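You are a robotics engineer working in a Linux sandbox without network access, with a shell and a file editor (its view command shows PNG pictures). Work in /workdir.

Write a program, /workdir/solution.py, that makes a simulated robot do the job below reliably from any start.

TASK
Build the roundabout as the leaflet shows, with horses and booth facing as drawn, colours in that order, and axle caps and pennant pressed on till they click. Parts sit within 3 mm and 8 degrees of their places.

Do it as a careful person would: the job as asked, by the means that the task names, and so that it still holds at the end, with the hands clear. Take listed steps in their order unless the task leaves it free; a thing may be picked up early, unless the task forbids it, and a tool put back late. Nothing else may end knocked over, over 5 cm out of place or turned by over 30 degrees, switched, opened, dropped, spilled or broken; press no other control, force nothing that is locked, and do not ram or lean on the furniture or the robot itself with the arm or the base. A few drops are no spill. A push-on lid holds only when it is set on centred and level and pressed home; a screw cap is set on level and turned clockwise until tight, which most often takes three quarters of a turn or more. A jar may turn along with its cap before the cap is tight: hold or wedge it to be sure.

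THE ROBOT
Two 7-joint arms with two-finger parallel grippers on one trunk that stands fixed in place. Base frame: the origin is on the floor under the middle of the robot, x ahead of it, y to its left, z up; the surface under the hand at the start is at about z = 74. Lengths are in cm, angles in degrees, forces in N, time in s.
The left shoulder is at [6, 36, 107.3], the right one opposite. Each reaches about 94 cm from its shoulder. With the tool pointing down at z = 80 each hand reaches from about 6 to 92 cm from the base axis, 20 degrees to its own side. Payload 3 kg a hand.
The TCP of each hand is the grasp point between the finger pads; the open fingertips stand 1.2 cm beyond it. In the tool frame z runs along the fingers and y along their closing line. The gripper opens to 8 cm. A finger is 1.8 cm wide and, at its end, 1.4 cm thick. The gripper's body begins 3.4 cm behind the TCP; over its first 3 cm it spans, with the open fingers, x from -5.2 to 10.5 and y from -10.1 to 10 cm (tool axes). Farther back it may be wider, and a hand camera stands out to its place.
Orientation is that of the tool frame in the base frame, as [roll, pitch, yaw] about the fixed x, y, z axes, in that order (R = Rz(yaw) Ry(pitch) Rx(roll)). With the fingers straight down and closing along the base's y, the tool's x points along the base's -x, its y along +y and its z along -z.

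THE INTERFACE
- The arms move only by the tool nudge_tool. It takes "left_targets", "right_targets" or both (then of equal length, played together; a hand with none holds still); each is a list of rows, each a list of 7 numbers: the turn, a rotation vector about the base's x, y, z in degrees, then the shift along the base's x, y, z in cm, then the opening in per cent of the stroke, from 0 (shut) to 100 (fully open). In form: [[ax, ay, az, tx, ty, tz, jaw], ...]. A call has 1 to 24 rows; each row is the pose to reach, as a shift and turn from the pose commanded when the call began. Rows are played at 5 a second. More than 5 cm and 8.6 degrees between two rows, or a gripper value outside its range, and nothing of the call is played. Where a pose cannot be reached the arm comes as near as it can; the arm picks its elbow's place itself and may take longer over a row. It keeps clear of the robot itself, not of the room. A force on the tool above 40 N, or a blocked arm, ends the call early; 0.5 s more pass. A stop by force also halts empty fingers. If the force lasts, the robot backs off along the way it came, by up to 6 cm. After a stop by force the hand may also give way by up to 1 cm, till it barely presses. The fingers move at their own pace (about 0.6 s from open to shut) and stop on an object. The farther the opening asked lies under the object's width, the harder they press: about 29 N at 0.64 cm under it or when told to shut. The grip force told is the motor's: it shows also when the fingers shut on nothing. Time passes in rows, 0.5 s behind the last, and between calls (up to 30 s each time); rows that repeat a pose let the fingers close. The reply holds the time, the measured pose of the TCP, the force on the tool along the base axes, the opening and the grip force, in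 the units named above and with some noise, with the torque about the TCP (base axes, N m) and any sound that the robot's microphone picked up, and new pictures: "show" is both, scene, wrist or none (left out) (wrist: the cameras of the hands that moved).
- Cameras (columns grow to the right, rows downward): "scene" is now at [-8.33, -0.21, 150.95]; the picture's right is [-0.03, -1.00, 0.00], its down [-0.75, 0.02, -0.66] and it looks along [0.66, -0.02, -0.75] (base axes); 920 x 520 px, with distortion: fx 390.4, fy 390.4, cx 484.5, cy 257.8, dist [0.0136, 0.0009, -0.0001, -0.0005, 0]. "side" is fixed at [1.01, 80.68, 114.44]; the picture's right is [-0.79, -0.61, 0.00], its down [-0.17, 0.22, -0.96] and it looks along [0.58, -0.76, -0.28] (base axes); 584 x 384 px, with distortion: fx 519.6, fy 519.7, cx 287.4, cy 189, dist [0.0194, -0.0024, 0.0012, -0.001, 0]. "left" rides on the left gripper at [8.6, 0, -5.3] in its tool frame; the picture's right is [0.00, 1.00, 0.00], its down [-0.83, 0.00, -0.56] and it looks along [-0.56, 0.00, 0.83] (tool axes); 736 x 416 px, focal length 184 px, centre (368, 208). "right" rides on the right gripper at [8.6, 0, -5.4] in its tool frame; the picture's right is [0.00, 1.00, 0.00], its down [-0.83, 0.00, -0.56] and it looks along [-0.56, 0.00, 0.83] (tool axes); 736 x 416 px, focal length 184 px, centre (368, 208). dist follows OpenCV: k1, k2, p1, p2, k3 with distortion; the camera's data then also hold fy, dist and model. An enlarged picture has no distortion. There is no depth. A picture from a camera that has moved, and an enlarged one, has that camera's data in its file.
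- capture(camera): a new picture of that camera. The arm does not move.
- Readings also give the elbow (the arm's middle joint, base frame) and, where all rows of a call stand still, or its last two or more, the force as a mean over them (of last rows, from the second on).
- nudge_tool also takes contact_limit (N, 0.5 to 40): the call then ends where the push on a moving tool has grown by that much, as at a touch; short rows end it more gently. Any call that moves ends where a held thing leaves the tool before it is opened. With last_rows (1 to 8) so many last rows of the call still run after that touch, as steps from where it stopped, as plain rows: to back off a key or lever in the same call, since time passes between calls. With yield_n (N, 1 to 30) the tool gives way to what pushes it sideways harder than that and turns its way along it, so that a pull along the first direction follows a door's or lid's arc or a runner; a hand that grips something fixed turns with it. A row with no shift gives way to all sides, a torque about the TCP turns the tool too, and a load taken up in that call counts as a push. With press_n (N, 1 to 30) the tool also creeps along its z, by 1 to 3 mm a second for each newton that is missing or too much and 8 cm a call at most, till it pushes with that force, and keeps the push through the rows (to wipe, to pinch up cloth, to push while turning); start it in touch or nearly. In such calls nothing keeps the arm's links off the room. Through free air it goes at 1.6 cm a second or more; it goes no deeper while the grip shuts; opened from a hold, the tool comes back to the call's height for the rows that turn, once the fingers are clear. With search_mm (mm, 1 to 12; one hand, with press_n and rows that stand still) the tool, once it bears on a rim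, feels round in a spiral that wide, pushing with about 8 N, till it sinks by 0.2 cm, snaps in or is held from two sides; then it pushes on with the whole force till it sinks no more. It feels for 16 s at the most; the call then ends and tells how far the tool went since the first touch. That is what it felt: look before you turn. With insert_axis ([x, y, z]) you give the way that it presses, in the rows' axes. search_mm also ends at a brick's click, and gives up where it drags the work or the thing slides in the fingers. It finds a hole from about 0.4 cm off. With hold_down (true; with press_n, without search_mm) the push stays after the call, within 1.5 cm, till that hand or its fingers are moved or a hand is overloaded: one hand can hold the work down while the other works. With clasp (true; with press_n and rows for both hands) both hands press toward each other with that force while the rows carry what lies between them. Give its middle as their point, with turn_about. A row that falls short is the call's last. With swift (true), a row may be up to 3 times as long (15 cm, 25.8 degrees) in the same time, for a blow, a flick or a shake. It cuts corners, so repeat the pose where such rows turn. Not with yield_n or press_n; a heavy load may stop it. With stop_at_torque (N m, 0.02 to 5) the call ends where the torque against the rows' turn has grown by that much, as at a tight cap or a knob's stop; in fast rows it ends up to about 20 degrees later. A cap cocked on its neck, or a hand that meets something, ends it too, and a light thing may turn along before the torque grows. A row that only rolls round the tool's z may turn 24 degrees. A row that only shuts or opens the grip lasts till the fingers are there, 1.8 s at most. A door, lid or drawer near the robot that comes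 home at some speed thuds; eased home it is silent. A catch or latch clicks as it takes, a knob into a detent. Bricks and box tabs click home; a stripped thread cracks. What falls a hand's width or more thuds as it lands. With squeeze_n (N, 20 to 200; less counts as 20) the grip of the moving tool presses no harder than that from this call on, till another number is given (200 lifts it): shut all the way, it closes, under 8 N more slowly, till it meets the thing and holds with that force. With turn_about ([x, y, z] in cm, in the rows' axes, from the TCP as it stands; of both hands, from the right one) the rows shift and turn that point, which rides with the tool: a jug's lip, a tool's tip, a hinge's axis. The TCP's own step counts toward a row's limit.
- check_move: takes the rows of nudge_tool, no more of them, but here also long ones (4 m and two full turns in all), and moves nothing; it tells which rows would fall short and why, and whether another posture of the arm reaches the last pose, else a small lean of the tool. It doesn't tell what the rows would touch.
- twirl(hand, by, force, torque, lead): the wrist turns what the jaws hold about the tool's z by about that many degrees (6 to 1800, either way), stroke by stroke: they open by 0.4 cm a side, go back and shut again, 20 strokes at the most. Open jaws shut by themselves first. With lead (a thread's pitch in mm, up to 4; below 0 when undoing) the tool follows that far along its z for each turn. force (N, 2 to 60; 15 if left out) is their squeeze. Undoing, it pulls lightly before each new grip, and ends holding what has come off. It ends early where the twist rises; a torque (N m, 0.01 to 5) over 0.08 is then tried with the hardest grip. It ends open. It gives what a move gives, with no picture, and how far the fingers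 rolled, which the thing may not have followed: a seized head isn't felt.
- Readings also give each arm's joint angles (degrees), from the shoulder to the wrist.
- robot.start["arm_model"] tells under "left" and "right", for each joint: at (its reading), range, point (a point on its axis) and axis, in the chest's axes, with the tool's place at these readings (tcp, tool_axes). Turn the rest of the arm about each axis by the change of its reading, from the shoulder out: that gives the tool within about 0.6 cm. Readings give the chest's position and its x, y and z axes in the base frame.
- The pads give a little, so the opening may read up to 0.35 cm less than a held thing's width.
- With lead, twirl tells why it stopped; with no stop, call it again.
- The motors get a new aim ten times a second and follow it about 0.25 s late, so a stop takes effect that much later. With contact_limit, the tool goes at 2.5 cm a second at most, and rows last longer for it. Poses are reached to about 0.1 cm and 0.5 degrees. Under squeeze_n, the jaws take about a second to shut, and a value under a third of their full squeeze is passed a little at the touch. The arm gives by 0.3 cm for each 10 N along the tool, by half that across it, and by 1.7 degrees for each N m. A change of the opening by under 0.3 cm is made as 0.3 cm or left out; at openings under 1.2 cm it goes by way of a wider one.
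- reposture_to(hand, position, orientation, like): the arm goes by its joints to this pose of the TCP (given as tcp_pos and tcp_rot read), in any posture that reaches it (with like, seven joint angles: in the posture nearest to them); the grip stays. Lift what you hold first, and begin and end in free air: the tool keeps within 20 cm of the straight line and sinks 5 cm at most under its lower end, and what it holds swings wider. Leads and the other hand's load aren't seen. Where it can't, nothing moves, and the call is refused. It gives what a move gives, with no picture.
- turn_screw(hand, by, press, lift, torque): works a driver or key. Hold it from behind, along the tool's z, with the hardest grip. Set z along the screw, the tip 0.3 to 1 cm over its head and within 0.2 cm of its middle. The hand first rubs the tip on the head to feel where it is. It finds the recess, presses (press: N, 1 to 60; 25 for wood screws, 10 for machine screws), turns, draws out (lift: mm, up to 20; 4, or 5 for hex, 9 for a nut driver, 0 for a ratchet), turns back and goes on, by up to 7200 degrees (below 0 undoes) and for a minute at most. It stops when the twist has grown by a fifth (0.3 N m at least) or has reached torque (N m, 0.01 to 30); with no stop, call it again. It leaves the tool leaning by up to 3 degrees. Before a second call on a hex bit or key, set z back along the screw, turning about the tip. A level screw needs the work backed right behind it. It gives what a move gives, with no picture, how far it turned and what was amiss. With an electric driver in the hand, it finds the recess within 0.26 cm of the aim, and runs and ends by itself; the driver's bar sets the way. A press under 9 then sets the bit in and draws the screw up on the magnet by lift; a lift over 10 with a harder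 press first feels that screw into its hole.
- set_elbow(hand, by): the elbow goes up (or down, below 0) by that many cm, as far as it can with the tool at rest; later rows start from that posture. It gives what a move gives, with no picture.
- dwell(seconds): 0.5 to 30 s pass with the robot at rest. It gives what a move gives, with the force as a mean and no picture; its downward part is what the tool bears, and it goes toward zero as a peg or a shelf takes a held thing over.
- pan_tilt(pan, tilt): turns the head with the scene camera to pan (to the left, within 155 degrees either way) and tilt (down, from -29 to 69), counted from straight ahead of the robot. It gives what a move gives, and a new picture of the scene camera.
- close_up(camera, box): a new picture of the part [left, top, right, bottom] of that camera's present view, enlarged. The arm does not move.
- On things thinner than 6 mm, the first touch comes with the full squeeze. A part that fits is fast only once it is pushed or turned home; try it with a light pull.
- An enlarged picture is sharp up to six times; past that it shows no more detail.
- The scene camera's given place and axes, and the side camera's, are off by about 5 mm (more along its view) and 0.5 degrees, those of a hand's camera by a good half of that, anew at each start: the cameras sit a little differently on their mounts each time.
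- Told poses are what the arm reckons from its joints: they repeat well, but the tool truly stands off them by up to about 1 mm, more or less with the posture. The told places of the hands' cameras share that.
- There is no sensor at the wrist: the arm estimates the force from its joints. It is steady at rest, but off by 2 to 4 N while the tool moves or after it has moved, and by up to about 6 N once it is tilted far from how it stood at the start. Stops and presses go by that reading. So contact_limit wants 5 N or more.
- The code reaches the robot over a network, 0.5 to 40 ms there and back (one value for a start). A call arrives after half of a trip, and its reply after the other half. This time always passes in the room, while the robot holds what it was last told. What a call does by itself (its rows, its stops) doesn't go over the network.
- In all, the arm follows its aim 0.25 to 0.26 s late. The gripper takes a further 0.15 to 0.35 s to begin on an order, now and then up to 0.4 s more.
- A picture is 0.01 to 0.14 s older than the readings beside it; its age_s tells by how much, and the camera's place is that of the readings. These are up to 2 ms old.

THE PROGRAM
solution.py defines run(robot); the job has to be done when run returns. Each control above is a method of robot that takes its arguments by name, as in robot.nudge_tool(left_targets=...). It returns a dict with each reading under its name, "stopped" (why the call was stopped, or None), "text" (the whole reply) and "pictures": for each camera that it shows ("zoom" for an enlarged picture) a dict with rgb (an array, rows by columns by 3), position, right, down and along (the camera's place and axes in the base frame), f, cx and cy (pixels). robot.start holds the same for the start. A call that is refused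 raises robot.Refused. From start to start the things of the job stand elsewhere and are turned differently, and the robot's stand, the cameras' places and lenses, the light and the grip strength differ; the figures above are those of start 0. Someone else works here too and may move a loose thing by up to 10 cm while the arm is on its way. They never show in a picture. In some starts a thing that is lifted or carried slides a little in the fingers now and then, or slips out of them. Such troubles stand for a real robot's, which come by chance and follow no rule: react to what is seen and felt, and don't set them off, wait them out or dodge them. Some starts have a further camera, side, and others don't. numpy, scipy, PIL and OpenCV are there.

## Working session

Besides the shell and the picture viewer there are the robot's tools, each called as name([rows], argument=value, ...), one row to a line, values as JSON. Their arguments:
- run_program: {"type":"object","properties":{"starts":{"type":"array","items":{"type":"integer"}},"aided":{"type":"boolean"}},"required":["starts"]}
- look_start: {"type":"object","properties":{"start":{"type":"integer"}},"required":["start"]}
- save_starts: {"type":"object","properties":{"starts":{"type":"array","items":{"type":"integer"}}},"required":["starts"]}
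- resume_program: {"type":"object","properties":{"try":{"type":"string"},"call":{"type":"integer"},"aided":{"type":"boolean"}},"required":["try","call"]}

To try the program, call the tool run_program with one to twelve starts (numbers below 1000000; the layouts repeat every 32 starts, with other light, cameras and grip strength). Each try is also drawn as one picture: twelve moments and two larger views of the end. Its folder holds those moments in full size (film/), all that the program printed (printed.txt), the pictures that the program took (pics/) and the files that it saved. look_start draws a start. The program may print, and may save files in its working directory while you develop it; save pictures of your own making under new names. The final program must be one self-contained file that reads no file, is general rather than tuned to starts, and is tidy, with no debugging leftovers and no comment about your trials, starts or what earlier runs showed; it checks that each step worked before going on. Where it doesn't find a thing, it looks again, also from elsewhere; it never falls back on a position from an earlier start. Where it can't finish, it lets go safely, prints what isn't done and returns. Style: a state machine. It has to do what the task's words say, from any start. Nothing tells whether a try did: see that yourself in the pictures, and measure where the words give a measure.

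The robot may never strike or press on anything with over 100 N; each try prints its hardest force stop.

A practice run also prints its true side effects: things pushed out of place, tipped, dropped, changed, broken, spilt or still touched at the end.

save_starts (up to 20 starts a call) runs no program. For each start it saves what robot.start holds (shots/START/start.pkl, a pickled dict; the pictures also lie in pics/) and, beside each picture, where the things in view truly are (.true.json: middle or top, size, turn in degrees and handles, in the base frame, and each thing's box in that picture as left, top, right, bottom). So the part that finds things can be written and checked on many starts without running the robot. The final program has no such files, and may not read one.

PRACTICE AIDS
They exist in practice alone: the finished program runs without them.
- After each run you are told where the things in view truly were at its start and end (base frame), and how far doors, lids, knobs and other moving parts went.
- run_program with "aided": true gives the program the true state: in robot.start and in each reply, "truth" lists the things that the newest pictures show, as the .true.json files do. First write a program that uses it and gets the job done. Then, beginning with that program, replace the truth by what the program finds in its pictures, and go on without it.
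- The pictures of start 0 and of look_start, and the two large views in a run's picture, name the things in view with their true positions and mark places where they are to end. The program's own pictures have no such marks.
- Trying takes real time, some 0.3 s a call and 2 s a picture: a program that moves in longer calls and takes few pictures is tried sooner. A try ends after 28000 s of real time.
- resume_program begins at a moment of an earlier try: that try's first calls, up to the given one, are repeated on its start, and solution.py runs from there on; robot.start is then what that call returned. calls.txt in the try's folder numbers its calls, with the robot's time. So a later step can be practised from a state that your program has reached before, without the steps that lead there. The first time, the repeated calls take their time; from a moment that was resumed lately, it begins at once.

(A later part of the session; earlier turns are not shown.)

```bash
cd /workdir/dev; cat src/c_fit.py src/d_scene.py
```

```text
# ---------------------------------------------------------------------------------------------
# Pictures, and fitting meshes to their edges
# ---------------------------------------------------------------------------------------------

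def told_camera(picture):
    axes = np.column_stack([picture["right"], picture["down"], picture["along"]])
    return pose(Rotation.from_matrix(axes).as_matrix(), picture["position"])


# Each colour is a stretch, and a width round it, in the plane of log(red / green) and
# log(blue / green) that has the table's hue at zero.
HUES = {RED: ((0.5, -0.07), (1.6, -0.16), 0.14), TEAL: ((-0.26, -0.01), (-1.0, -0.03), 0.11),
        GOLD: ((0.18, -0.52), (0.3, -1.4), 0.15), PURPLE: ((0.17, 0.15), (0.36, 0.42), 0.09),
        CREAM: ((0.09, -0.16), (0.11, -0.24), 0.09), GREY: ((0.0, 0.0), (0.04, -0.03), 0.08)}
DIRECTIONS = 8
EDGE_SLOPE = 0.04
EDGE_TRUST = 0.1


class View:
    """A picture with the pose of its camera and the table's hue as that camera sees it."""

    def __init__(self, picture, camera, table_hue=None, tool=None):
        self.rgb, self.camera, self.table_hue, self.tool = picture["rgb"], camera, table_hue, tool
        self.focal, self.centre = picture["f"], np.array([picture["cx"], picture["cy"]]) - 0.5
        self.size = np.array(self.rgb.shape[1::-1])
        self.screens, self.smaller = [], {}

    def shades(self):
        return np.log(cv2.GaussianBlur(self.rgb.astype(np.float32), (0, 0), 0.8) + 16)

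    def hues(self):
        return self.shades[..., ::2] - self.shades[..., 1:2]

    def commonest_hue(self, but=()):
        """The hue that most of the picture has, outside some meshes at their poses."""
        hues = self.hues[::3, ::3][silhouette(self, but)[::3, ::3] == 0]
        hue = np.median(hues, axis=0)
        for width in (0.1, 0.05, 0.03, 0.03):
            hue = np.average(hues, axis=0, weights=1 / (1 + (length(hues - hue) / width) ** 4))
        return hue

    def colours(self):
        """For each colour, how much each pixel looks like it."""
        chroma = self.hues - np.float32(self.table_hue)
        likeness = []
        for colour in range(len(HUES)):
            start, end, width = (np.float32(entry) for entry in HUES[colour])
            share = np.clip((chroma - start) @ (end - start) / length(end - start) ** 2, 0, 1)
            miss = length(chroma - start - share[..., None] * (end - start))
            likeness.append(1 / (1 + (miss / width) ** 4))
        return np.array(likeness)

    def features(self):
        """The colours, and after them how clear an edge there is across each direction."""
        gx, gy = (cv2.Sobel(self.shades, -1, *order, scale=1 / 8) for order in ((1, 0), (0, 1)))
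        slopes = [length(gx * np.float32(np.cos(a)) + gy * np.float32(np.sin(a)))
                  for a in np.arange(DIRECTIONS) * np.pi / DIRECTIONS]
        edges = [cv2.GaussianBlur(np.maximum(slope - other, 0) / (slope + EDGE_SLOPE), (0, 0), 0.7)
                 for slope, other in zip(slopes, np.roll(slopes, DIRECTIONS // 2, axis=0))]
        return np.concatenate([self.colours, edges])

    def scale(self, point):
        """Pixels to the centimetre at a point."""
        return self.focal / max(carry(inverse(self.camera), point)[2], 1.0)

    def reduced(self, factor):
        """The same view with fewer pixels."""
        divisor = int(1 / factor + 0.35)
        if divisor < 2:
            return self
        if divisor not in self.smaller:
            rgb = cv2.resize(self.rgb, None, fx=1 / divisor, fy=1 / divisor, interpolation=cv2.INTER_AREA)
            cx, cy = (self.centre + 0.5) / divisor
            self.smaller[divisor] = View(dict(rgb=rgb, f=self.focal / divisor, cx=cx, cy=cy), None, self.table_hue)
        small = self.smaller[divisor]
        small.camera, small.screens = self.camera, self.screens
        return small

    def pixels(self, local):
        return self.centre + self.focal * local[..., :2] / np.maximum(local[..., 2:], 1e-3)

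    def project(self, points):
        return self.pixels(carry(inverse(self.camera), points))

    def rays(self, pixels):
        flat = (np.asarray(pixels, float) - self.centre) / self.focal
        return np.concatenate([flat, np.ones_like(flat[..., :1])], axis=-1)

    def on_level(self, pixels, height):
        """Where the rays through these pixels meet a level plane."""
        rays = self.rays(pixels) @ self.camera[:3, :3].T
        return self.camera[:3, 3] + rays * (height - self.camera[2, 3]) / rays[..., 2:]

    def shows(self, pixels, margin=0.0):
        return ((pixels >= margin) & (pixels <= self.size - 1 - margin)).all(-1)

    def behind(self, items):
        """The same view, in which these meshes at their poses hide what lies behind them."""
        other = copy.copy(self)
        other.screens = [(mesh, inverse(self.camera) @ where) for mesh, where in items]
        return other

    def triangles(self, mesh, local):
        """The triangles of a mesh in the camera's frame, and after them those that may hide it."""
        middle, triangles = carry(local, mesh.middle), [carry(local, mesh.triangles)]
        for screen, where in self.screens:
            other = carry(where, screen.middle)
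            widths = np.arcsin(np.minimum((mesh.radius / length(middle), screen.radius / length(other)), 1))
            if np.arccos(np.clip(unit(middle) @ unit(other), -1, 1)) < widths.sum():
                triangles.append(carry(where, screen.triangles))
        return np.concatenate(triangles)


def sample(image, pixels):
    pixels = pixels.astype(np.float32)
    return cv2.remap(image, pixels[..., 0], pixels[..., 1], cv2.INTER_LINEAR,
                     borderMode=cv2.BORDER_REPLICATE)


@dataclass
class Contour:
    """Points on the visible edges of a mesh, and where the picture has an edge next to each."""
    edge: np.ndarray
    fraction: np.ndarray
    points: np.ndarray
    pixels: np.ndarray
    across: np.ndarray
    weight: np.ndarray
    offset: np.ndarray = None
    strength: np.ndarray = None


def contour(mesh, local, view, spacing=6.0):
    """The visible edges of a mesh whose pose is given in the camera's frame."""
    eye = inverse(local)[:3, 3]
    first, second = (((eye - mesh.starts) * normals).sum(1) > 0 for normals in mesh.normals)
    edges = np.flatnonzero((first != second) | (mesh.sharp & first))
    spans = view.pixels(carry(local, mesh.ends[edges])) - view.pixels(carry(local, mesh.starts[edges]))
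    shares = np.minimum(length(spans) / spacing, 80)
    counts = np.where(shares > 0.15, np.ceil(shares), 0).astype(int)
    index = np.repeat(np.arange(len(edges)), counts)
    fraction = (np.arange(len(index)) - (np.cumsum(counts) - counts)[index] + 0.5) / counts[index]
    edge = edges[index]
    points = mesh.starts[edge] + (mesh.ends[edge] - mesh.starts[edge]) * fraction[:, None]
    rays = carry(local, points)
    pixels = view.pixels(rays)
    seen = np.flatnonzero(view.shows(pixels, 3) & (rays[:, 2] > 1))
    depth, _ = cast(view.triangles(mesh, local), rays[seen])
    seen = seen[(1 - depth) * length(rays[seen]) < 0.04]
    across = unit(spans[index] @ np.array([[0.0, 1.0], [-1.0, 0.0]]))
    weight = shares[index] / counts[index]
    return Contour(edge[seen], fraction[seen], points[seen], pixels[seen], across[seen], weight[seen])


def find_edges(line, view, reach):
    """Looks across the contour, so many pixels either way, for the nearest clear edge."""
    if not len(line.points):
        line.offset = line.strength = np.zeros(0)
        return line
    steps = np.arange(-np.ceil(reach) - 3, np.ceil(reach) + 4)
    along = line.across @ np.array([[0.0, 1.0], [-1.0, 0.0]])
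    track = line.pixels[:, None] + line.across[:, None] * steps[:, None]
    profile = sum(sample(view.shades, track + side * along[:, None]) for side in (-1.5, 0, 1.5)) / 3
    slope = length(profile[:, 2:] - profile[:, :-2]) / 2
    before, here, after = slope[:, :-2], slope[:, 1:-1], slope[:, 2:]
    steps = steps[2:-2]
    clear = here / (here + EDGE_SLOPE)
    merit = clear * (here >= before) * (here >= after) * np.exp(-0.5 * (steps / reach) ** 2)
    rows, best = np.arange(len(merit)), merit.argmax(1)
    before, here, after = before[rows, best], here[rows, best], after[rows, best]
    line.offset = steps[best] + np.clip((after - before) / (2 * (2 * here - before - after) + 1e-9), -1, 1)
    line.strength = np.clip((here / EDGE_SLOPE - 0.25) * 2, 0, 1) * (merit[rows, best] > 0)
    return line


def align(tracks, spread, reaches, start=None, spacing=6.0):
    """Finds the parameters that lay meshes on the edges of their pictures.

    A track is (mesh, view, place), where place(parameters) is the mesh's pose in the view's
    camera frame. The parameters are expected within their spread of zero."""
    spread = np.asarray(spread, float)
    values = np.zeros(len(spread)) if start is None else np.array(start, float)
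    free = np.flatnonzero(spread > 0)
    for reach in reaches:
        lines = [find_edges(contour(mesh, place(values), view, spacing), view, reach)
                 for mesh, view, place in tracks]

        def misses(trial):
            return np.concatenate([
                ((view.pixels(carry(place(trial), line.points)) - line.pixels) * line.across).sum(1)
                - line.offset for (_, view, place), line in zip(tracks, lines)])

        miss = misses(values)
        probes = np.diag(spread * 1e-3)[free]
        slopes = np.column_stack([(misses(values + probe) - miss) * 1e3 for probe in probes])
        trust = np.concatenate([line.weight * line.strength for line in lines]) * EDGE_TRUST
        step = np.zeros(len(free))
        for scale in np.geomspace(reach, max(reach / 4, 0.7), 6):
            weight = trust / (1 + ((miss + slopes @ step) / scale) ** 2) ** 2
            step = np.linalg.solve((slopes.T * weight) @ slopes + np.eye(len(free)),
                                   -(slopes.T * weight) @ miss - values[free] / spread[free])
        values[free] += step * spread[free]
    return values


def support(mesh, where, view, spacing=5.0):
    """The share of a mesh's visible edges that the picture bears out."""
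    line = find_edges(contour(mesh, inverse(view.camera) @ where, view, spacing), view, 2.0)
    close = np.exp(-0.5 * (line.offset / 1.3) ** 2)
    return (line.weight * line.strength * close).sum() / (line.weight.sum() + 3)


def refine(mesh, guess, views, spread, error, spacing=6.0):
    """Fits a pose that is off by some error (cm), within a spread of three shifts and turns."""
    scale = max(view.scale(guess[:3, 3]) for view in views)
    reaches = np.geomspace(np.clip(error * scale, 3, 40), 2, 5)
    tracks = [(mesh, view, lambda step, back=inverse(view.camera): back @ nudged(guess, step))
              for view in views]
    return nudged(guess, align(tracks, spread, reaches, spacing=spacing))


def surface(mesh, local, view, count=250):
    """Pixels spread over the visible surface of a mesh, and the colours that they should have."""
    corners = view.pixels(carry(local, mesh.vertices))
    low, high = np.clip(corners.min(0), 0, view.size - 1), np.clip(corners.max(0), 0, view.size - 1)
    step = max(np.sqrt(np.prod(high - low) / count), 1.0)
    pixels = np.stack(np.meshgrid(*(np.arange(a + step / 2, b, step) for a, b in zip(low, high))), -1)
    pixels = pixels.reshape(-1, 2)
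    _, which = cast(view.triangles(mesh, local), view.rays(pixels))
    own = (which >= 0) & (which < len(mesh.triangles))
    return pixels[own], mesh.colours[which[own]]


def colour_match(mesh, where, view):
    """The share of a mesh's visible surface that has the right colour in the picture."""
    pixels, colours = surface(mesh, inverse(view.camera) @ where, view)
    columns, rows = np.round(pixels).astype(int).T
    return view.colours[colours, rows, columns].sum() / (len(colours) + 2)


def search(mesh, guess, view, reach):
    """Slides a mesh level over the picture by up to a reach (cm): the best score and its pose."""
    local = inverse(view.camera) @ guess
    line = contour(mesh, local, view, 3.0)
    pixels, colours = surface(mesh, local, view)
    directions = np.round(np.radians(heading(line.across.T)) / np.pi * DIRECTIONS).astype(int)
    channels = np.concatenate([colours, len(HUES) + directions % DIRECTIONS])
    weights = np.concatenate([np.full(len(colours), 0.4 / (len(colours) + 2)),
                              line.weight / (line.weight.sum() + 3)])
    spots = np.round(np.concatenate([pixels, line.pixels])).astype(int)
    middle = carry(guess, mesh.middle)
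    span = int(np.ceil(reach * view.scale(middle)))
    scores = np.zeros((2 * span + 1, 2 * span + 1), np.float32)
    for channel, weight, (x, y) in zip(channels, weights.astype(np.float32), spots):
        left, top = max(x - span, 0), max(y - span, 0)
        window = view.features[channel, top:y + span + 1, left:x + span + 1]
        left, top = left - x + span, top - y + span
        scores[top:top + window.shape[0], left:left + window.shape[1]] += weight * window
    best = np.array(np.unravel_index(scores.argmax(), scores.shape))[::-1] - span
    return scores.max(), shift(*(view.on_level(view.project(middle) + best, middle[2]) - middle)) @ guess


def scene_view(robot):
    """The table as the head sees it, put together from enlarged pictures."""
    wide = robot.pan_tilt(pan=0, tilt=45)["pictures"]["scene"]
    camera, zoom = told_camera(wide), 3.6
    whole = View(wide, camera)
    corners = whole.project([(x, y, TABLE_HEIGHT) for x in (24, 104) for y in (-62, 54)])
    low, high = np.maximum(corners.min(0), 0), np.minimum(corners.max(0), whole.size)
    centre = (whole.centre - low) * zoom
    size = ((high - low) * zoom).astype(int)
    rgb, tile = np.zeros((size[1], size[0], 3), np.uint8), whole.size / zoom
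    counts = np.ceil((high - low + 8) / (tile - 8)).astype(int)
    for corner in itertools.product(*map(np.linspace, low - 4, high + 4 - tile, counts)):
        corner = np.clip(corner, 0, whole.size - tile)
        box = [int(round(edge)) for edge in (*corner, *(corner + tile))]
        piece = View(robot.close_up(camera="scene", box=box)["pictures"]["zoom"], camera)
        ratio = whole.focal * zoom / piece.focal
        warp = np.column_stack([ratio * np.eye(2), centre - ratio * piece.centre])
        gain = wide["rgb"][box[1]:box[3], box[0]:box[2]].mean() / piece.rgb.mean()
        cv2.warpAffine(cv2.convertScaleAbs(piece.rgb, alpha=gain), warp, tuple(size), rgb,
                       cv2.INTER_CUBIC, cv2.BORDER_TRANSPARENT)
    view = View(dict(rgb=rgb, f=whole.focal * zoom, cx=centre[0] + 0.5, cy=centre[1] + 0.5), camera)
    view.table_hue = view.commonest_hue()
    return view
```

```bash
cd /workdir/dev; cat src/e_find.py
```

```text
# ---------------------------------------------------------------------------------------------
# Finding parts
# ---------------------------------------------------------------------------------------------

SEARCH_SCALE = 13.0     # pixels to the centimetre at which a search is made
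SURE, LIKELY, CLEAR_LEAD = 0.75, 0.55, 0.04
UPRIGHT_SPREAD = (0.3, 0.3, 0.03, 0.0, 0.0, 8.0)
LYING_SPREAD = (0.3, 0.3, 0.05, 4.0, 4.0, 8.0)
PROPPED_SPREAD = (0.6, 0.6, 0.6, 12.0, 12.0, 12.0)
FIRM_SPREAD = (0.025, 0.05, 0.025, 0.5, 0.5, 0.7)
SLID_SPREAD = (0.15, 0.05, 0.15, 1.0, 6.0, 4.0)


@dataclass(eq=False)
class Thing:
    kind: Kind
    pose: np.ndarray
    score: float = 1.0
    faced: bool = False     # whether a close view has told its front from its back
    propped: bool = False   # whether it has fallen on other things, and may be in any attitude

    @property
    def middle(self):
        return carry(self.pose, self.kind.mesh.middle)

    @property
    def foot(self):
        """The height of its lowest point."""
        return carry(self.pose, self.kind.mesh.vertices)[:, 2].min()

    @property
    def aloft(self):
        return self.foot > TABLE_HEIGHT + PLATE_HEIGHT / 2

    @property
    def item(self):
        return self.kind.mesh, self.pose


def likeness(mesh, where, view):
    """How well the picture bears out a mesh at a pose, from 0 to 1."""
    small = view.reduced(24.0 / view.scale(carry(where, mesh.middle)))
    return 0.65 * support(mesh, where, small, 3.0) + 0.35 * colour_match(mesh, where, small)


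def settle(kind, guesses, view, reach):
    """The part that fits the picture best within a reach (cm) of one of the guessed poses."""
    small = view.reduced(SEARCH_SCALE / view.scale(carry(guesses[0], kind.mesh.middle)))
    found = sorted((search(kind.mesh, guess, small, reach) for guess in guesses), key=lambda hit: -hit[0])
    things = []
    for score, where in found[:3]:
        if score > 0.85 * found[0][0]:
            spread = np.array(UPRIGHT_SPREAD if tilt(where) < 5 else LYING_SPREAD)
            where = refine(kind.mesh, where, [small], spread, 0.25, 3.0)
            if small is not view:
                where = refine(kind.mesh, where, [view], spread * (1, 1, 0.3, 1, 1, 1), 0.06)
            things.append(Thing(kind, where, likeness(kind.mesh, where, view)))
    return max(things, key=lambda thing: thing.score, default=Thing(kind, guesses[0], 0.0))


def resting(kind, rest, spot, level):
    """The poses that look different for a part in one of its rests, with its middle over a spot."""
    period = kind.period if tilt(rest) % 179 < 5 else 360
    rest = shift(*spot[:2] - carry(rest, kind.mesh.middle)[:2], level) @ rest
    return [spun(rest, spin, spot) for spin in np.arange(0, period or 1, 20 if kind.mesh.radius < 3 else period / 8)]


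@functools.cache
def attitudes(kind):
    """Poses about the middle of a part's colour that give all its looks, within some degrees."""
    corners = kind.mesh.triangles[kind.mesh.colours == kind.colour].reshape(-1, 3)
    centred = shift(*-(corners.min(0) + corners.max(0)) / 2)
    spins = np.arange(0, kind.period, min(30, kind.period / 3)) if kind.period else [0]
    leans = np.arange(0, max(90, *map(tilt, kind.rests)) + 29, 30)
    return [turn(Z, bearing) @ turn(Y, lean) @ turn(Z, spin) @ centred for lean in leans for spin in spins
            for bearing in np.linspace(0, 360, max(round(14 * np.sin(np.radians(lean))), 1), endpoint=False)]


def prop(kind, view, pixel, known, guesses=()):
    """The part that fits the picture best in any attitude, at rest on the known items somewhere
    along a pixel's line of sight. Such a fit is easier to find, so it scores a little less."""
    mesh, guesses = kind.mesh, list(guesses)
    floor = np.maximum(cv2.morphologyEx(relief(known, 0.1, 0), cv2.MORPH_OPEN, disc(0.5 / CELL)), TABLE_HEIGHT)
    spots = view.on_level(pixel, TABLE_HEIGHT + np.arange(MAST_HEIGHT + 2, -1, -0.2)[:, None])
    for attitude in attitudes(kind):
        points = carry(attitude, mesh.points(0.5)) + spots[:, None]
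        sunk = (floor[cells(points)] > points[..., 2]).mean(1) > 0.02
        guesses += [shift(*spot) @ attitude for spot in spots[1:][sunk[1:] > sunk[:-1]]]
    rough, fine = (view.reduced(width / mesh.radius / view.scale(spots[-20])) for width in (30, 70))
    things = []
    for _, where in sorted((search(mesh, guess, rough, 1.0) for guess in guesses), key=lambda hit: -hit[0])[:16]:
        for picture, error in ((rough, 0.15), (fine, 0.08), (view, 0.02)):
            where = refine(mesh, where, [picture], PROPPED_SPREAD, error * mesh.radius, 3.0 + 3 * (picture is view))
        things.append(Thing(kind, where, likeness(mesh, where, view) - 2 * CLEAR_LEAD, faced=True, propped=True))
    return max(things, key=lambda thing: thing.score)


def flagged(thing, view):
    """The thing; a standing pennant is turned so that its flag covers the teal in a view."""
    if thing.kind is not PENNANT or tilt(thing.pose) > 20:
        return thing
    pole = np.maximum(*(silhouette(view, [(PENNANT.mesh, thing.pose @ turn(Z, spin))], GOLD) for spin in (0, 180)))
    teal = (view.colours[TEAL] - 0.4) * (1 - pole) / view.scale(thing.middle) ** 2

    def merit(spin):
        flag = silhouette(view, [(PENNANT.mesh, thing.pose @ turn(Z, spin))], TEAL)
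        return teal[flag > 0].sum() - abs(spin) / 5000

    rough = max(range(-180, 180, 10), key=merit)
    return replace(thing, pose=thing.pose @ turn(Z, max(range(rough - 8, rough + 9, 2), key=merit)), faced=True)


def relocate(thing, view, reach):
    """The thing as a closer view shows it, within a reach (cm) of where it was believed to be.
    Where it fits poorly as it was believed to lie, its other rests are tried."""
    kind = thing.kind

    def best(*angles):
        return settle(kind, [spun(thing.pose, angle, thing.middle) for angle in angles], view, reach)

    if kind.period != 360 and tilt(thing.pose) % 160 < 20:
        seen = replace(best(0), faced=True)
    else:
        kept, flipped = best(0, -20, 20), best(180, 160, 200)
        lead = kept.score - flipped.score
        seen = replace(flipped if lead < -CLEAR_LEAD else kept, faced=thing.faced or abs(lead) > CLEAR_LEAD)
    if seen.score > SURE:
        return seen
    other = settle(kind, [guess for rest in kind.rests for guess in resting(kind, rest, thing.middle, thing.foot)],
                   view, reach + 0.7)
    return other if other.score > max(seen.score + 2 * CLEAR_LEAD, LIKELY + 0.1) else seen


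def refit(thing, view):
    """A held thing as a view shows it. The fingers centre it, but it can slide and turn between them."""
    mesh, back = thing.kind.mesh, inverse(view.tool)
    local = copy.copy(view)
    local.camera = back @ view.camera

    def best(guesses, spread, error):
        poses = [view.tool @ refine(mesh, guess, [local], spread, error) for guess in guesses]
        return max((replace(thing, pose=where, score=likeness(mesh, where, view)) for where in poses),
                   key=lambda fit: fit.score)

    def variants(fit, slides, swings, spins):
        held = back @ fit.pose
        return ([shift(*slide) @ turn(Y, swing) @ held for slide in slides for swing in swings]
                + [held @ turn(Z, spin) for spin in spins])

    firm = best(variants(thing, np.outer((0, -0.06, 0.06), Y), [0], []), FIRM_SPREAD, 0.08)
    moved = length(firm.middle - thing.middle) > 0.1
    if firm.score > max(SURE, thing.score - 0.06) and not moved:
        return firm
    slid = best(variants(thing, np.outer((0, 0.3, 0.7), back[:3, :3] @ -Z), (0, -10, 10, -22, 22), (-20, -10, 10, 20)),
                SLID_SPREAD, 0.25)
    slid = best(variants(slid, np.outer((0, -0.25, 0.25), unit(local.camera[:3, 3])), (0, -4, 4), (-8, 8)),
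                SLID_SPREAD, 0.1)
    return slid if slid.score > firm.score + (0.01 if moved else 0.07) else firm


def track(items, screens, view, spread):
    """The small motion of the first of some items, which move as one, that fits them to a view,
    and how well the clearest of them then fits."""
    origin, back = items[0][1], inverse(view.camera)
    tracks = [(item[0], view.behind([other for other in items + screens if other is not item]),
               lambda step, local=inverse(origin) @ item[1]: back @ nudged(origin, step) @ local) for item in items]
    reaches = np.geomspace(np.clip(0.35 * view.scale(origin[:3, 3]), 4, 40), 2, 6)
    step = align(tracks, spread, reaches, spacing=8.0)
    return step, max(support(mesh, view.camera @ place(step), own) for mesh, own, place in tracks)


def blobs(view, colour, ignored=False):
    """The middles and sizes (pixels) of the patches of a colour; of grey, the dark spots."""
    if colour == GREY:
        light = view.shades[..., 1]
        mask = (cv2.morphologyEx(light, cv2.MORPH_BLACKHAT, np.ones((15, 15))) > 0.25)
        mask &= view.colours[GREY] > 0.4
    else:
        mask = view.colours[colour] > 0.5
        mask = cv2.morphologyEx(mask.astype(np.uint8), cv2.MORPH_CLOSE, np.ones((3, 3)))
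    _, _, stats, middles = cv2.connectedComponentsWithStats(np.uint8(mask > ignored))
    return [(middle, area) for middle, area in zip(middles[1:], stats[1:, cv2.CC_STAT_AREA]) if area >= 8]


def silhouette(view, items, colour=None):
    """The pixels that meshes at their poses cover, or those to which they give a colour."""
    mask, back = np.zeros(view.rgb.shape[:2], np.uint8), inverse(view.camera)
    for mesh, where in sorted(items, key=lambda item: item[1][2, 3]):
        a, b, c = local = carry(back @ where, mesh.triangles).transpose(1, 0, 2)
        shown = (local[..., 2] > 0.5).all(0) & ((np.cross(b - a, c - a) * a).sum(1) < 0)
        for corners, own in zip(view.pixels(local).transpose(1, 0, 2)[shown], mesh.colours[shown]):
            cv2.fillConvexPoly(mask, np.round(corners).astype(np.int32), int(colour in (None, own)))
    return mask


def guesses_at(kind, rests, view, pixel, area):
    """The poses on the table that would give such a patch of the part's colour."""
    spots = [view.on_level(pixel, TABLE_HEIGHT + carry(rest, kind.mesh.middle)[2]) for rest in rests]
    return [guess for rest, spot in zip(rests, spots) for guess in resting(kind, rest, spot, TABLE_HEIGHT)
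            if kind.patch_size[0] <= np.sqrt(area) / view.scale(spot) <= kind.patch_size[1]]


def detect(view, wanted, known):
    """The parts of the wanted kinds (a list, with repeats) that a view shows besides the known items.

    The patches of each colour are tried, where many parts are wanted at first only for standing
    ones. What is left of them is tried again, and last for parts that the known items prop up."""
    tried, done, few = [], set(), len(wanted) < 5
    covered = silhouette(view, known)
    free = cv2.erode(np.uint8(bare_table(view)), disc(1)) | covered
    for lying in (few, few, True):
        sure, doubtful = certainties(tried, wanted, view)
        taken = cv2.dilate(covered | silhouette(view, [thing.item for thing in sure]), disc(1))
        for kind in doubtful:
            for pixel, area in blobs(view, kind.colour, taken):
                guesses = guesses_at(kind, kind.rests if lying or kind is PENNANT else kind.rests[:1], view, pixel, area)
                trial = (kind, len(guesses), *pixel)
                if guesses and trial not in done and stands_free(kind, guesses[0], view, free):
                    done.add(trial)
                    thing = settle(kind, guesses, view, 0.7 + 0.25 * kind.mesh.radius)
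                    tried += [thing] * bool(view.shows(view.project(carry(thing.pose, kind.mesh.vertices))).all())
    for kind in certainties(tried, wanted, view)[1] if few else ():
        props = [prop(kind, view.behind(known), pixel, known) for pixel in odd_patches(kind, view, known)[:3]]
        tried += [thing for thing in props if thing.score > LIKELY + CLEAR_LEAD]
    return best_of(tried, wanted, view)


def certainties(things, wanted, view):
    """The things that are surely what they seem, and the wanted kinds that they leave open."""
    sure = [thing for thing in best_of(things, wanted, view) if thing.score > SURE]
    return sure, list(collections.Counter(wanted) - collections.Counter(thing.kind for thing in sure))


def odd_patches(kind, view, known):
    """The middles of the patches of a part's colour on or next to the known items that these
    don't account for, the largest first."""
    gaps = cv2.distanceTransform(1 - silhouette(view, known), cv2.DIST_L2, 3)
    patches = blobs(view, kind.colour, cv2.dilate(silhouette(view, known, kind.colour), disc(2)))
    middles = []
    for pixel, area in sorted(patches, key=lambda patch: -patch[1]):
        scale = view.scale(view.on_level(pixel, TABLE_HEIGHT + 4))
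        if (0.7 * kind.patch_size[0] < np.sqrt(area) / scale < 1.2 * kind.patch_size[1]
                and gaps[int(pixel[1]), int(pixel[0])] < kind.mesh.radius * scale):
            middles.append(pixel)
    return middles


def stands_free(kind, where, view, free):
    """Whether there is some free ground around a part, unlike one on a leaflet or another kit."""
    ring = [(x, y, where[2, 3]) for x, y in circle(kind.mesh.radius + 1.0, where[:2, 3], 36)]
    return sample(free, view.project([ring])).mean() > 0.3


def best_of(things, wanted, view):
    """The likeliest things that don't displace or hide each other, no more than are wanted."""
    chosen = []
    for thing in sorted(things, key=lambda thing: -thing.score):
        room = wanted.count(thing.kind) > sum(other.kind is thing.kind for other in chosen)
        if (thing.score > LIKELY and room and not any(overlap(thing, other) for other in chosen)
                and exposure(thing, view, [other.item for other in chosen]) > 0.4):
            chosen.append(thing)
    return chosen


def overlap(one, other):
    radii = sorted(thing.kind.mesh.radius for thing in (one, other))
    return length((one.middle - other.middle)[:2]) < 0.7 * radii[1]


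def exposure(thing, view, screens):
    """The share of a thing that some meshes at their poses leave to be seen."""
    local = inverse(view.camera) @ thing.pose
    seen, whole = (len(surface(thing.kind.mesh, local, view.behind(items))[0]) for items in (screens, []))
    return seen / max(whole, 1)


def find_base(view):
    """The base's pose from the largest purple patch in a picture, and how well it fits."""
    patches = blobs(view, PURPLE)
    if not patches:
        return None, 0.0
    level = TABLE_HEIGHT + PLATE_HEIGHT
    middle = view.on_level(max(patches, key=lambda patch: patch[1])[0], level)
    guesses = [shift(*middle) @ turn(Z, yaw) @ shift(*-BASE.middle[:2]) for yaw in range(0, 360, 5)]
    small = view.reduced(0.6 * SEARCH_SCALE / view.scale(middle))
    where = max((search(BASE, guess, small, 1.5) for guess in guesses), key=lambda hit: hit[0])[1]
    return fit_base([where, where @ shift(*BASE.middle[:2]) @ turn(Z, 180) @ shift(*-BASE.middle[:2])], view, 1.0)


def fit_base(guesses, view, reach):
    """The base's pose in the frame that the view's camera is believed in, and how well it fits.

    A fit can catch on the wrong row of the plate's holes, so the rows next to it are tried too."""
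    small = view.reduced(SEARCH_SCALE / view.scale(guesses[0][:3, 3]))

    def best(starts):
        poses = [refine(BASE, where, [small], (0.3, 0.3, 0.4, 0.7, 0.7, 2.0), 0.3) for where in starts]
        poses = [refine(BASE, where, [view], (0.3, 0.3, 0.3, 0.5, 0.5, 1.0), 0.1) for where in poses]
        return max(((where, support(BASE, where, view)) for where in poses), key=lambda fit: fit[1])

    hits = [sorted((search(BASE, raised(guess, rise), small, reach) for rise in np.linspace(-1.2, 1.2, 7)),
                   key=lambda hit: -hit[0]) for guess in guesses]
    where, score = best([where for some in hits for _, where in some[:2]])
    if score > 0.85:
        return where, score
    return best([where @ shift(HOLE_PITCH * x, HOLE_PITCH * y) for x in (-1, 0, 1) for y in (-1, 0, 1)])


def calibrate(views, base):
    """From a hand camera's pictures of the base: the step that corrects the camera's mount, and
    the base's pose as that arm reckons it. The arm may also be off a little in each picture."""
    fits = [fit_base([base], view, 2.5) for view in views]
    views, seen = ([entry for entry, (_, score) in zip(entries, fits) if score > SURE]
                   for entries in (views, [where for where, _ in fits]))
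    if len(views) < 3:
        return None
    spread = np.concatenate([[0.4] * 3, [0.5] * 3, (1, 1, 0.1, 0.05, 0.05, 2), [0.02] * 3 * len(views)])

    def placer(index):
        return lambda values: inverse(shift(*values[12 + 3 * index:][:3]) @ views[index].camera
                                      @ nudged(np.eye(4), values[:6])) @ nudged(base, values[6:12])

    def misses(values):
        return np.concatenate([values / spread] + [
            difference(placer(index)(values), inverse(view.camera) @ where) / np.repeat((0.005, 0.05), 3)
            for index, (view, where) in enumerate(zip(views, seen))])

    values = least_squares(misses, np.zeros(len(spread))).x
    values = align([(BASE, view, placer(index)) for index, view in enumerate(views)], spread, (3, 2, 2), values)
    return values[:6], nudged(base, values[6:12])
```

```bash
cd /workdir/dev; cat src/f_arm.py src/g_relief.py
```

```text
# ---------------------------------------------------------------------------------------------
# Arms
# ---------------------------------------------------------------------------------------------

STROKE, WRIST_LENGTH = 8.0, 20.7
STRAIGHT_ELBOW, JOINT_MARGIN = 27.0, 6.0
FINGERS_DOWN = turn(Y, 180)


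def hand_pose(position, yaw=0.0, lean=0.0):
    """Fingers down, the camera looking toward the yaw; a lean over zero lowers the camera."""
    return shift(*position) @ turn(Z, yaw) @ turn(Y, -lean) @ FINGERS_DOWN


def hand_yaw(tool):
    return heading(tool[:3, 1]) - 90.0


class Kinematics:
    """The arm's joints as robot.start tells them; works on many postures at once."""

    def __init__(self, start, side):
        model = start["arm_model"][side]
        chest = pose(np.array(start["chest axes"]).T, start["chest position"])
        self.points = carry(chest, model["point"])
        self.axes = unit(np.array(model["axis"]) @ chest[:3, :3].T)
        self.tool = chest @ pose(np.array(model["tool_axes"]).T, model["tcp"])
        self.told, self.limits = np.array(model["at"]), np.array(model["range"])
        self.shoulder = self.points[0]
        self.sense = np.sign(self.axes[0, 2])

    def forward(self, joints):
        """The tool's pose, and a point and the axis of each joint."""
        frame = np.tile(np.eye(4), (len(joints), 1, 1))
        points, axes = [], []
        for point, axis, angle in zip(self.points, self.axes, np.radians(joints - self.told).T):
            points.append(frame[:, :3, :3] @ point + frame[:, :3, 3])
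            axes.append(frame[:, :3, :3] @ axis)
            step = np.tile(np.eye(4), (len(joints), 1, 1))
            step[:, :3, :3] = Rotation.from_rotvec(angle[:, None] * axis).as_matrix()
            step[:, :3, 3] = point - step[:, :3, :3] @ point
            frame = frame @ step
        return frame @ self.tool, np.stack(points, 1), np.stack(axes, 1)

    def bearing(self, position):
        return heading((np.asarray(position) - self.shoulder).T)

    def wrist_turn(self, tool):
        """The hand's yaw, counted on the branch that the last joint's range allows."""
        middle = self.bearing(tool[:3, 3]) - self.sense * self.limits[6].mean()
        return middle + wrapped(hand_yaw(tool) - middle)

    def seed(self, tool):
        """The plain posture, elbow up, from which a pose is sought."""
        bearing = self.bearing(tool[:3, 3] - WRIST_LENGTH * tool[:3, 2])
        swing = self.sense * bearing / 2
        return [swing, 15, swing, 115, 0, 45, self.sense * (bearing - self.wrist_turn(tool))]

    def links(self, joints):
        """The middles of balls that fill the wrist, the elbow and the forearm with its inward bulge."""
        _, points, axes = self.forward(joints)
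        elbow, wrist, hand = points[:, 3], points[:, 5], points[:, 6]
        back = axes[:, 4] * np.sign(((elbow - wrist) * axes[:, 4]).sum(1, keepdims=True))
        return np.stack([hand, (hand + wrist) / 2, elbow - 4.5 * axes[:, 3], elbow + 4.5 * axes[:, 3],
                         *(wrist + along * back for along in range(0, 36, 5)),
                         *(wrist + along * back + 6.5 * self.sense * axes[:, 5] for along in (0, 6, 12))], 1)

    def solve(self, tools, seeds=None, rounds=14):
        """Joint angles for the poses, and by how much each pose is missed. The elbow swings
        out of its plain place where that keeps a joint off its limit."""
        tools = np.array(tools)
        joints = np.array([self.seed(tool) for tool in tools] if seeds is None else seeds, float)
        for _ in range(rounds):
            reached, points, axes = self.forward(joints)
            spin = Rotation.from_matrix(tools[:, :3, :3] @ reached[:, :3, :3].transpose(0, 2, 1))
            miss = np.concatenate([tools[:, :3, 3] - reached[:, :3, 3], 20 * spin.as_rotvec()], 1)
            slopes = np.concatenate([np.cross(axes, reached[:, None, :3, 3] - points), 20 * axes], 2)
            back = np.radians(np.clip(joints, *(self.limits + (JOINT_MARGIN, -JOINT_MARGIN)).T) - joints)[..., None]
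            damping = 2.0 + 400.0 * (back != 0)
            gram = slopes @ slopes.transpose(0, 2, 1) + damping * np.eye(7)
            step = np.degrees(np.linalg.solve(gram, slopes @ miss[..., None] + damping * back))[..., 0]
            joints += step / np.maximum(1, np.abs(step).max(1, keepdims=True) / 20)
        return joints, length(miss)


class Slipped(Exception):
    """What a hand held has left its fingers."""


class Arm:
    """One arm with its gripper and its hand camera."""

    def __init__(self, robot, side):
        self.robot, self.side = robot, side
        self.kinematics = Kinematics(robot.start, side)
        self.jaw, self.clicked = STROKE, False
        self.offset = np.eye(4)     # from the base frame as this arm reckons it to the common one
        self.park = hand_pose((40, 33 * np.sign(self.kinematics.shoulder[1]), 122))
        self.read(robot.start)
        self.aim = self.tool        # the pose that the motors were last given
        self.free_moves = 0         # since a stop last left that pose in doubt
        self.mount = inverse(self.tool) @ told_camera(robot.start["pictures"][side])
        self.table_hue = None

    def read(self, reply):
        side = self.side
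        spin = Rotation.from_euler("xyz", reply[f"{side}_tcp_rot"], degrees=True)
        self.tool = self.offset @ pose(spin.as_matrix(), reply[f"{side}_tcp_pos"])
        self.joints = np.array(reply[f"{side}_joint angles"])
        self.opening = reply[f"{side}_opening"]
        self.force = np.array(reply[f"{side}_force"])
        self.stopped = reply["stopped"]
        self.clicked |= any(word in (reply.get("heard") or "") for word in ("snap", "click"))
        if self.stopped:
            self.aim, self.free_moves = self.tool, 0
            if "left the tool" in self.stopped:
                raise Slipped

    def rows(self, tools):
        return {f"{self.side}_targets": [[*map(float, np.roll(difference(self.aim, tool), 3)), 100 * self.jaw / STROKE]
                                         for tool in tools]}

    def reaches(self, tool):
        """Whether the robot finds that the arm can go straight to a pose."""
        return "every row is in reach" in self.robot.check_move(**self.rows([tool]))["text"]

    def swing(self, tool, joints):
        """Goes by the joints to a pose in a given posture; tells whether it got there."""
        angles = Rotation.from_matrix(tool[:3, :3]).as_euler("xyz", degrees=True)
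        try:
            self.read(self.robot.reposture_to(hand=self.side, position=(inverse(self.offset) @ tool)[:3, 3].tolist(),
                                              orientation=angles.tolist(), like=joints.tolist()))
        except self.robot.Refused:
            return False
        arrived = not self.stopped and distance(tool, self.tool) < 0.3
        self.aim = tool if arrived else self.tool
        return arrived

    def grip(self, jaw):
        self.move(self.aim, jaw=jaw, rest=4)

    @property
    def fingers(self):
        return [(FINGER, self.tool @ where) for where in finger_poses(self.opening)]

    def move(self, tool, jaw=None, stride=4.5, rest=1, **options):
        """Goes straight to a pose and rests there for some rows; tells whether it got there."""
        self.jaw = self.jaw if jaw is None else float(np.clip(jaw, 0, STROKE))
        step = difference(self.aim, tool)
        count = int(np.ceil(max(length(step[:3]) / stride, length(step[3:]) / 8.0, 1e-3)))
        way = [nudged(self.aim, step * index / count) for index in range(1, count + 1)] + [tool] * rest
        while way:
            batch, way = way[:24], way[24:]
            self.read(self.robot.nudge_tool(**self.rows(batch), **options))
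            if self.stopped or "press_n" in options or distance(batch[-1], self.tool) > 0.4:
                self.aim, self.free_moves = self.tool, 0
                return False
            self.aim = batch[-1]
        self.free_moves += 1
        self.aim = nudged(tool, difference(tool, self.tool) / min(self.free_moves, 4))
        return True

    def look(self, points=None, margin=0.0):
        """A picture of the hand camera, enlarged so that it just shows the points."""
        if points is None:
            picture = self.robot.capture(camera=self.side)["pictures"][self.side]
        else:
            whole = View(self.robot.start["pictures"][self.side], self.tool @ self.mount)
            box = zoom_box(whole, points, margin)
            picture = self.robot.close_up(camera=self.side, box=box)["pictures"]["zoom"]
        return View(picture, self.tool @ self.mount, self.table_hue, self.tool)


def zoom_box(view, points, margin):
    """The part of a view, of the view's own shape, that holds the points and a margin (cm)."""
    local = carry(inverse(view.camera), np.reshape(points, (-1, 3)))
    pixels, border = view.pixels(local), margin * view.focal / np.maximum(local[:, 2:], 1)
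    low, high = (np.clip(edge, 0, view.size) for edge in ((pixels - border).min(0), (pixels + border).max(0)))
    half = view.size / 2 * np.clip(((high - low) / view.size).max(), 1 / 6, 1)
    middle = np.clip((low + high) / 2, half, view.size - half)
    return [int(round(edge)) for edge in (*(middle - half), *(middle + half))]


# ---------------------------------------------------------------------------------------------
# What stands in the hands' way: maps of heights over the table's plan
# ---------------------------------------------------------------------------------------------

CELL, MAP_CORNER, MAP_SHAPE = 0.1, np.array([10.0, -80.0]), np.array([1100, 1500])
WALL_HEIGHT, LEAFLET_HEIGHT = 300.0, 28.0
LINK_RADIUS = 6.5


def cells(points):
    index = ((points[..., :2] - MAP_CORNER) / CELL).astype(int)
    return np.clip(index[..., 0], 0, MAP_SHAPE[0] - 1), np.clip(index[..., 1], 0, MAP_SHAPE[1] - 1)


def disc(radius):
    return cv2.getStructuringElement(cv2.MORPH_ELLIPSE, (2 * round(radius) + 1,) * 2)


def relief(items, margin, headroom):
    """The heights of meshes at their poses, widened and raised by margins."""
    heights = np.zeros(MAP_SHAPE, np.float32)
    for mesh, where in items:
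        points = carry(where, mesh.points(0.12))
        np.maximum.at(heights, cells(points), points[:, 2].astype(np.float32))
    return cv2.dilate(heights, disc(margin / CELL)) + np.float32(headroom)


def overhang(heights, poses, points):
    """By how much each pose has to rise so that the points, fixed in it, clear the heights."""
    points, rises = points.astype(np.float32), [np.zeros(0)]
    poses = np.array(poses, np.float32).reshape(-1, 4, 4)
    for first in range(0, len(poses), 200):
        some = poses[first:first + 200]
        placed = points @ some[:, :3, :3].transpose(0, 2, 1) + some[:, None, :3, 3]
        rises.append((heights[cells(placed)] - placed[..., 2]).max(1))
    return np.concatenate(rises)


class Skyline:
    """Heights, widened so that a travelling hand and its arm keep well clear of them."""

    def __init__(self, heights):
        things = np.where(heights < WALL_HEIGHT, np.maximum(heights, TABLE_HEIGHT), TABLE_HEIGHT)
        self.hand = np.maximum(cv2.dilate(things, disc(1.5 / CELL)) + 1, heights)
        coarse = heights.reshape(MAP_SHAPE[0] // 10, 10, -1, 10).max((1, 3))
        ball = LINK_RADIUS ** 2 - np.add.outer(*[(10 * CELL * np.arange(-7, 8)) ** 2] * 2)
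        self.arm = grey_dilation(coarse, footprint=ball > 0, structure=np.sqrt(np.abs(ball)))

    def touches(self, links):
        rows, columns = cells(links)
        return self.arm[rows // 10, columns // 10] >= links[..., 2]


def largest(mask):
    """The largest connected part of a mask, without its thin ends."""
    mask = cv2.morphologyEx(mask.astype(np.uint8), cv2.MORPH_OPEN, disc(2))
    count, labels, stats, _ = cv2.connectedComponentsWithStats(mask, connectivity=4)
    return labels == 1 + stats[1:, cv2.CC_STAT_AREA].argmax() if count > 1 else mask > 0


def bare_table(view):
    """The pixels that show nothing but the table: a stretch of its hue with no edge across it, and
    what adjoins that in about the same brightness. A leaflet can have its hue, but is brighter."""
    light = view.shades[..., 1]
    plain = cv2.blur(length(view.hues - np.float32(view.table_hue)), (3, 3)) < 0.11
    slope = np.hypot(*np.gradient(cv2.GaussianBlur(light, (0, 0), 1.2)))
    even = largest(plain & (slope < max(0.014, 3.5 * np.median(slope))))
    small = [cv2.resize(image, None, fx=0.1, fy=0.1, interpolation=cv2.INTER_AREA)
             for image in (light * even, even.astype(np.float32))]
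    total, count = (cv2.GaussianBlur(image, (0, 0), 4.0) for image in small)
    excess = light - cv2.resize(total / (count + 1e-6), tuple(view.size))
    return largest(plain & (excess > -0.4) & (even | (excess < 0.12)))


def clutter(view, known):
    """The heights of what the head sees on the table besides the known pixels, and of the wall.

    Each such thing is taken to rise from its near edge as a leaflet does, and to keep under the
    line of sight to its far edge."""
    step = 4 * CELL
    xs, ys = (corner + step * (np.arange(count // 4) + 0.5) for corner, count in zip(MAP_CORNER, MAP_SHAPE))
    pixels = view.project(np.stack(np.broadcast_arrays(xs[:, None], ys, TABLE_HEIGHT), -1))
    seen = view.shows(pixels, 4)
    bare = (sample((bare_table(view) | known).astype(np.float32), pixels) > 0.5) & seen
    bare = cv2.morphologyEx(bare.astype(np.uint8), cv2.MORPH_CLOSE, np.ones((2, 2))) > 0
    near = np.maximum.accumulate(np.where(bare, xs[:, None], -np.inf))
    far = np.minimum.accumulate(np.where(bare, xs[:, None], np.inf)[::-1])[::-1]
    heights = np.minimum(1.5 + 1.8 * (xs[:, None] - near), 1.5 + 1.2 * (far - xs[:, None]))
    heights = np.where(bare, 0, np.where(np.isinf(near), -TABLE_HEIGHT, np.minimum(heights, LEAFLET_HEIGHT)))
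    heights = cv2.morphologyEx(heights.astype(np.float32), cv2.MORPH_CLOSE, np.ones((1, 11)))
    table = np.flatnonzero(bare.sum(0) * step > 8)
    heights[:, :table[0] + 2], heights[:, table[-1]:] = WALL_HEIGHT, heights[:, table[-1], None]
    return TABLE_HEIGHT + cv2.resize(heights, tuple(MAP_SHAPE[::-1]), interpolation=cv2.INTER_NEAREST)
```

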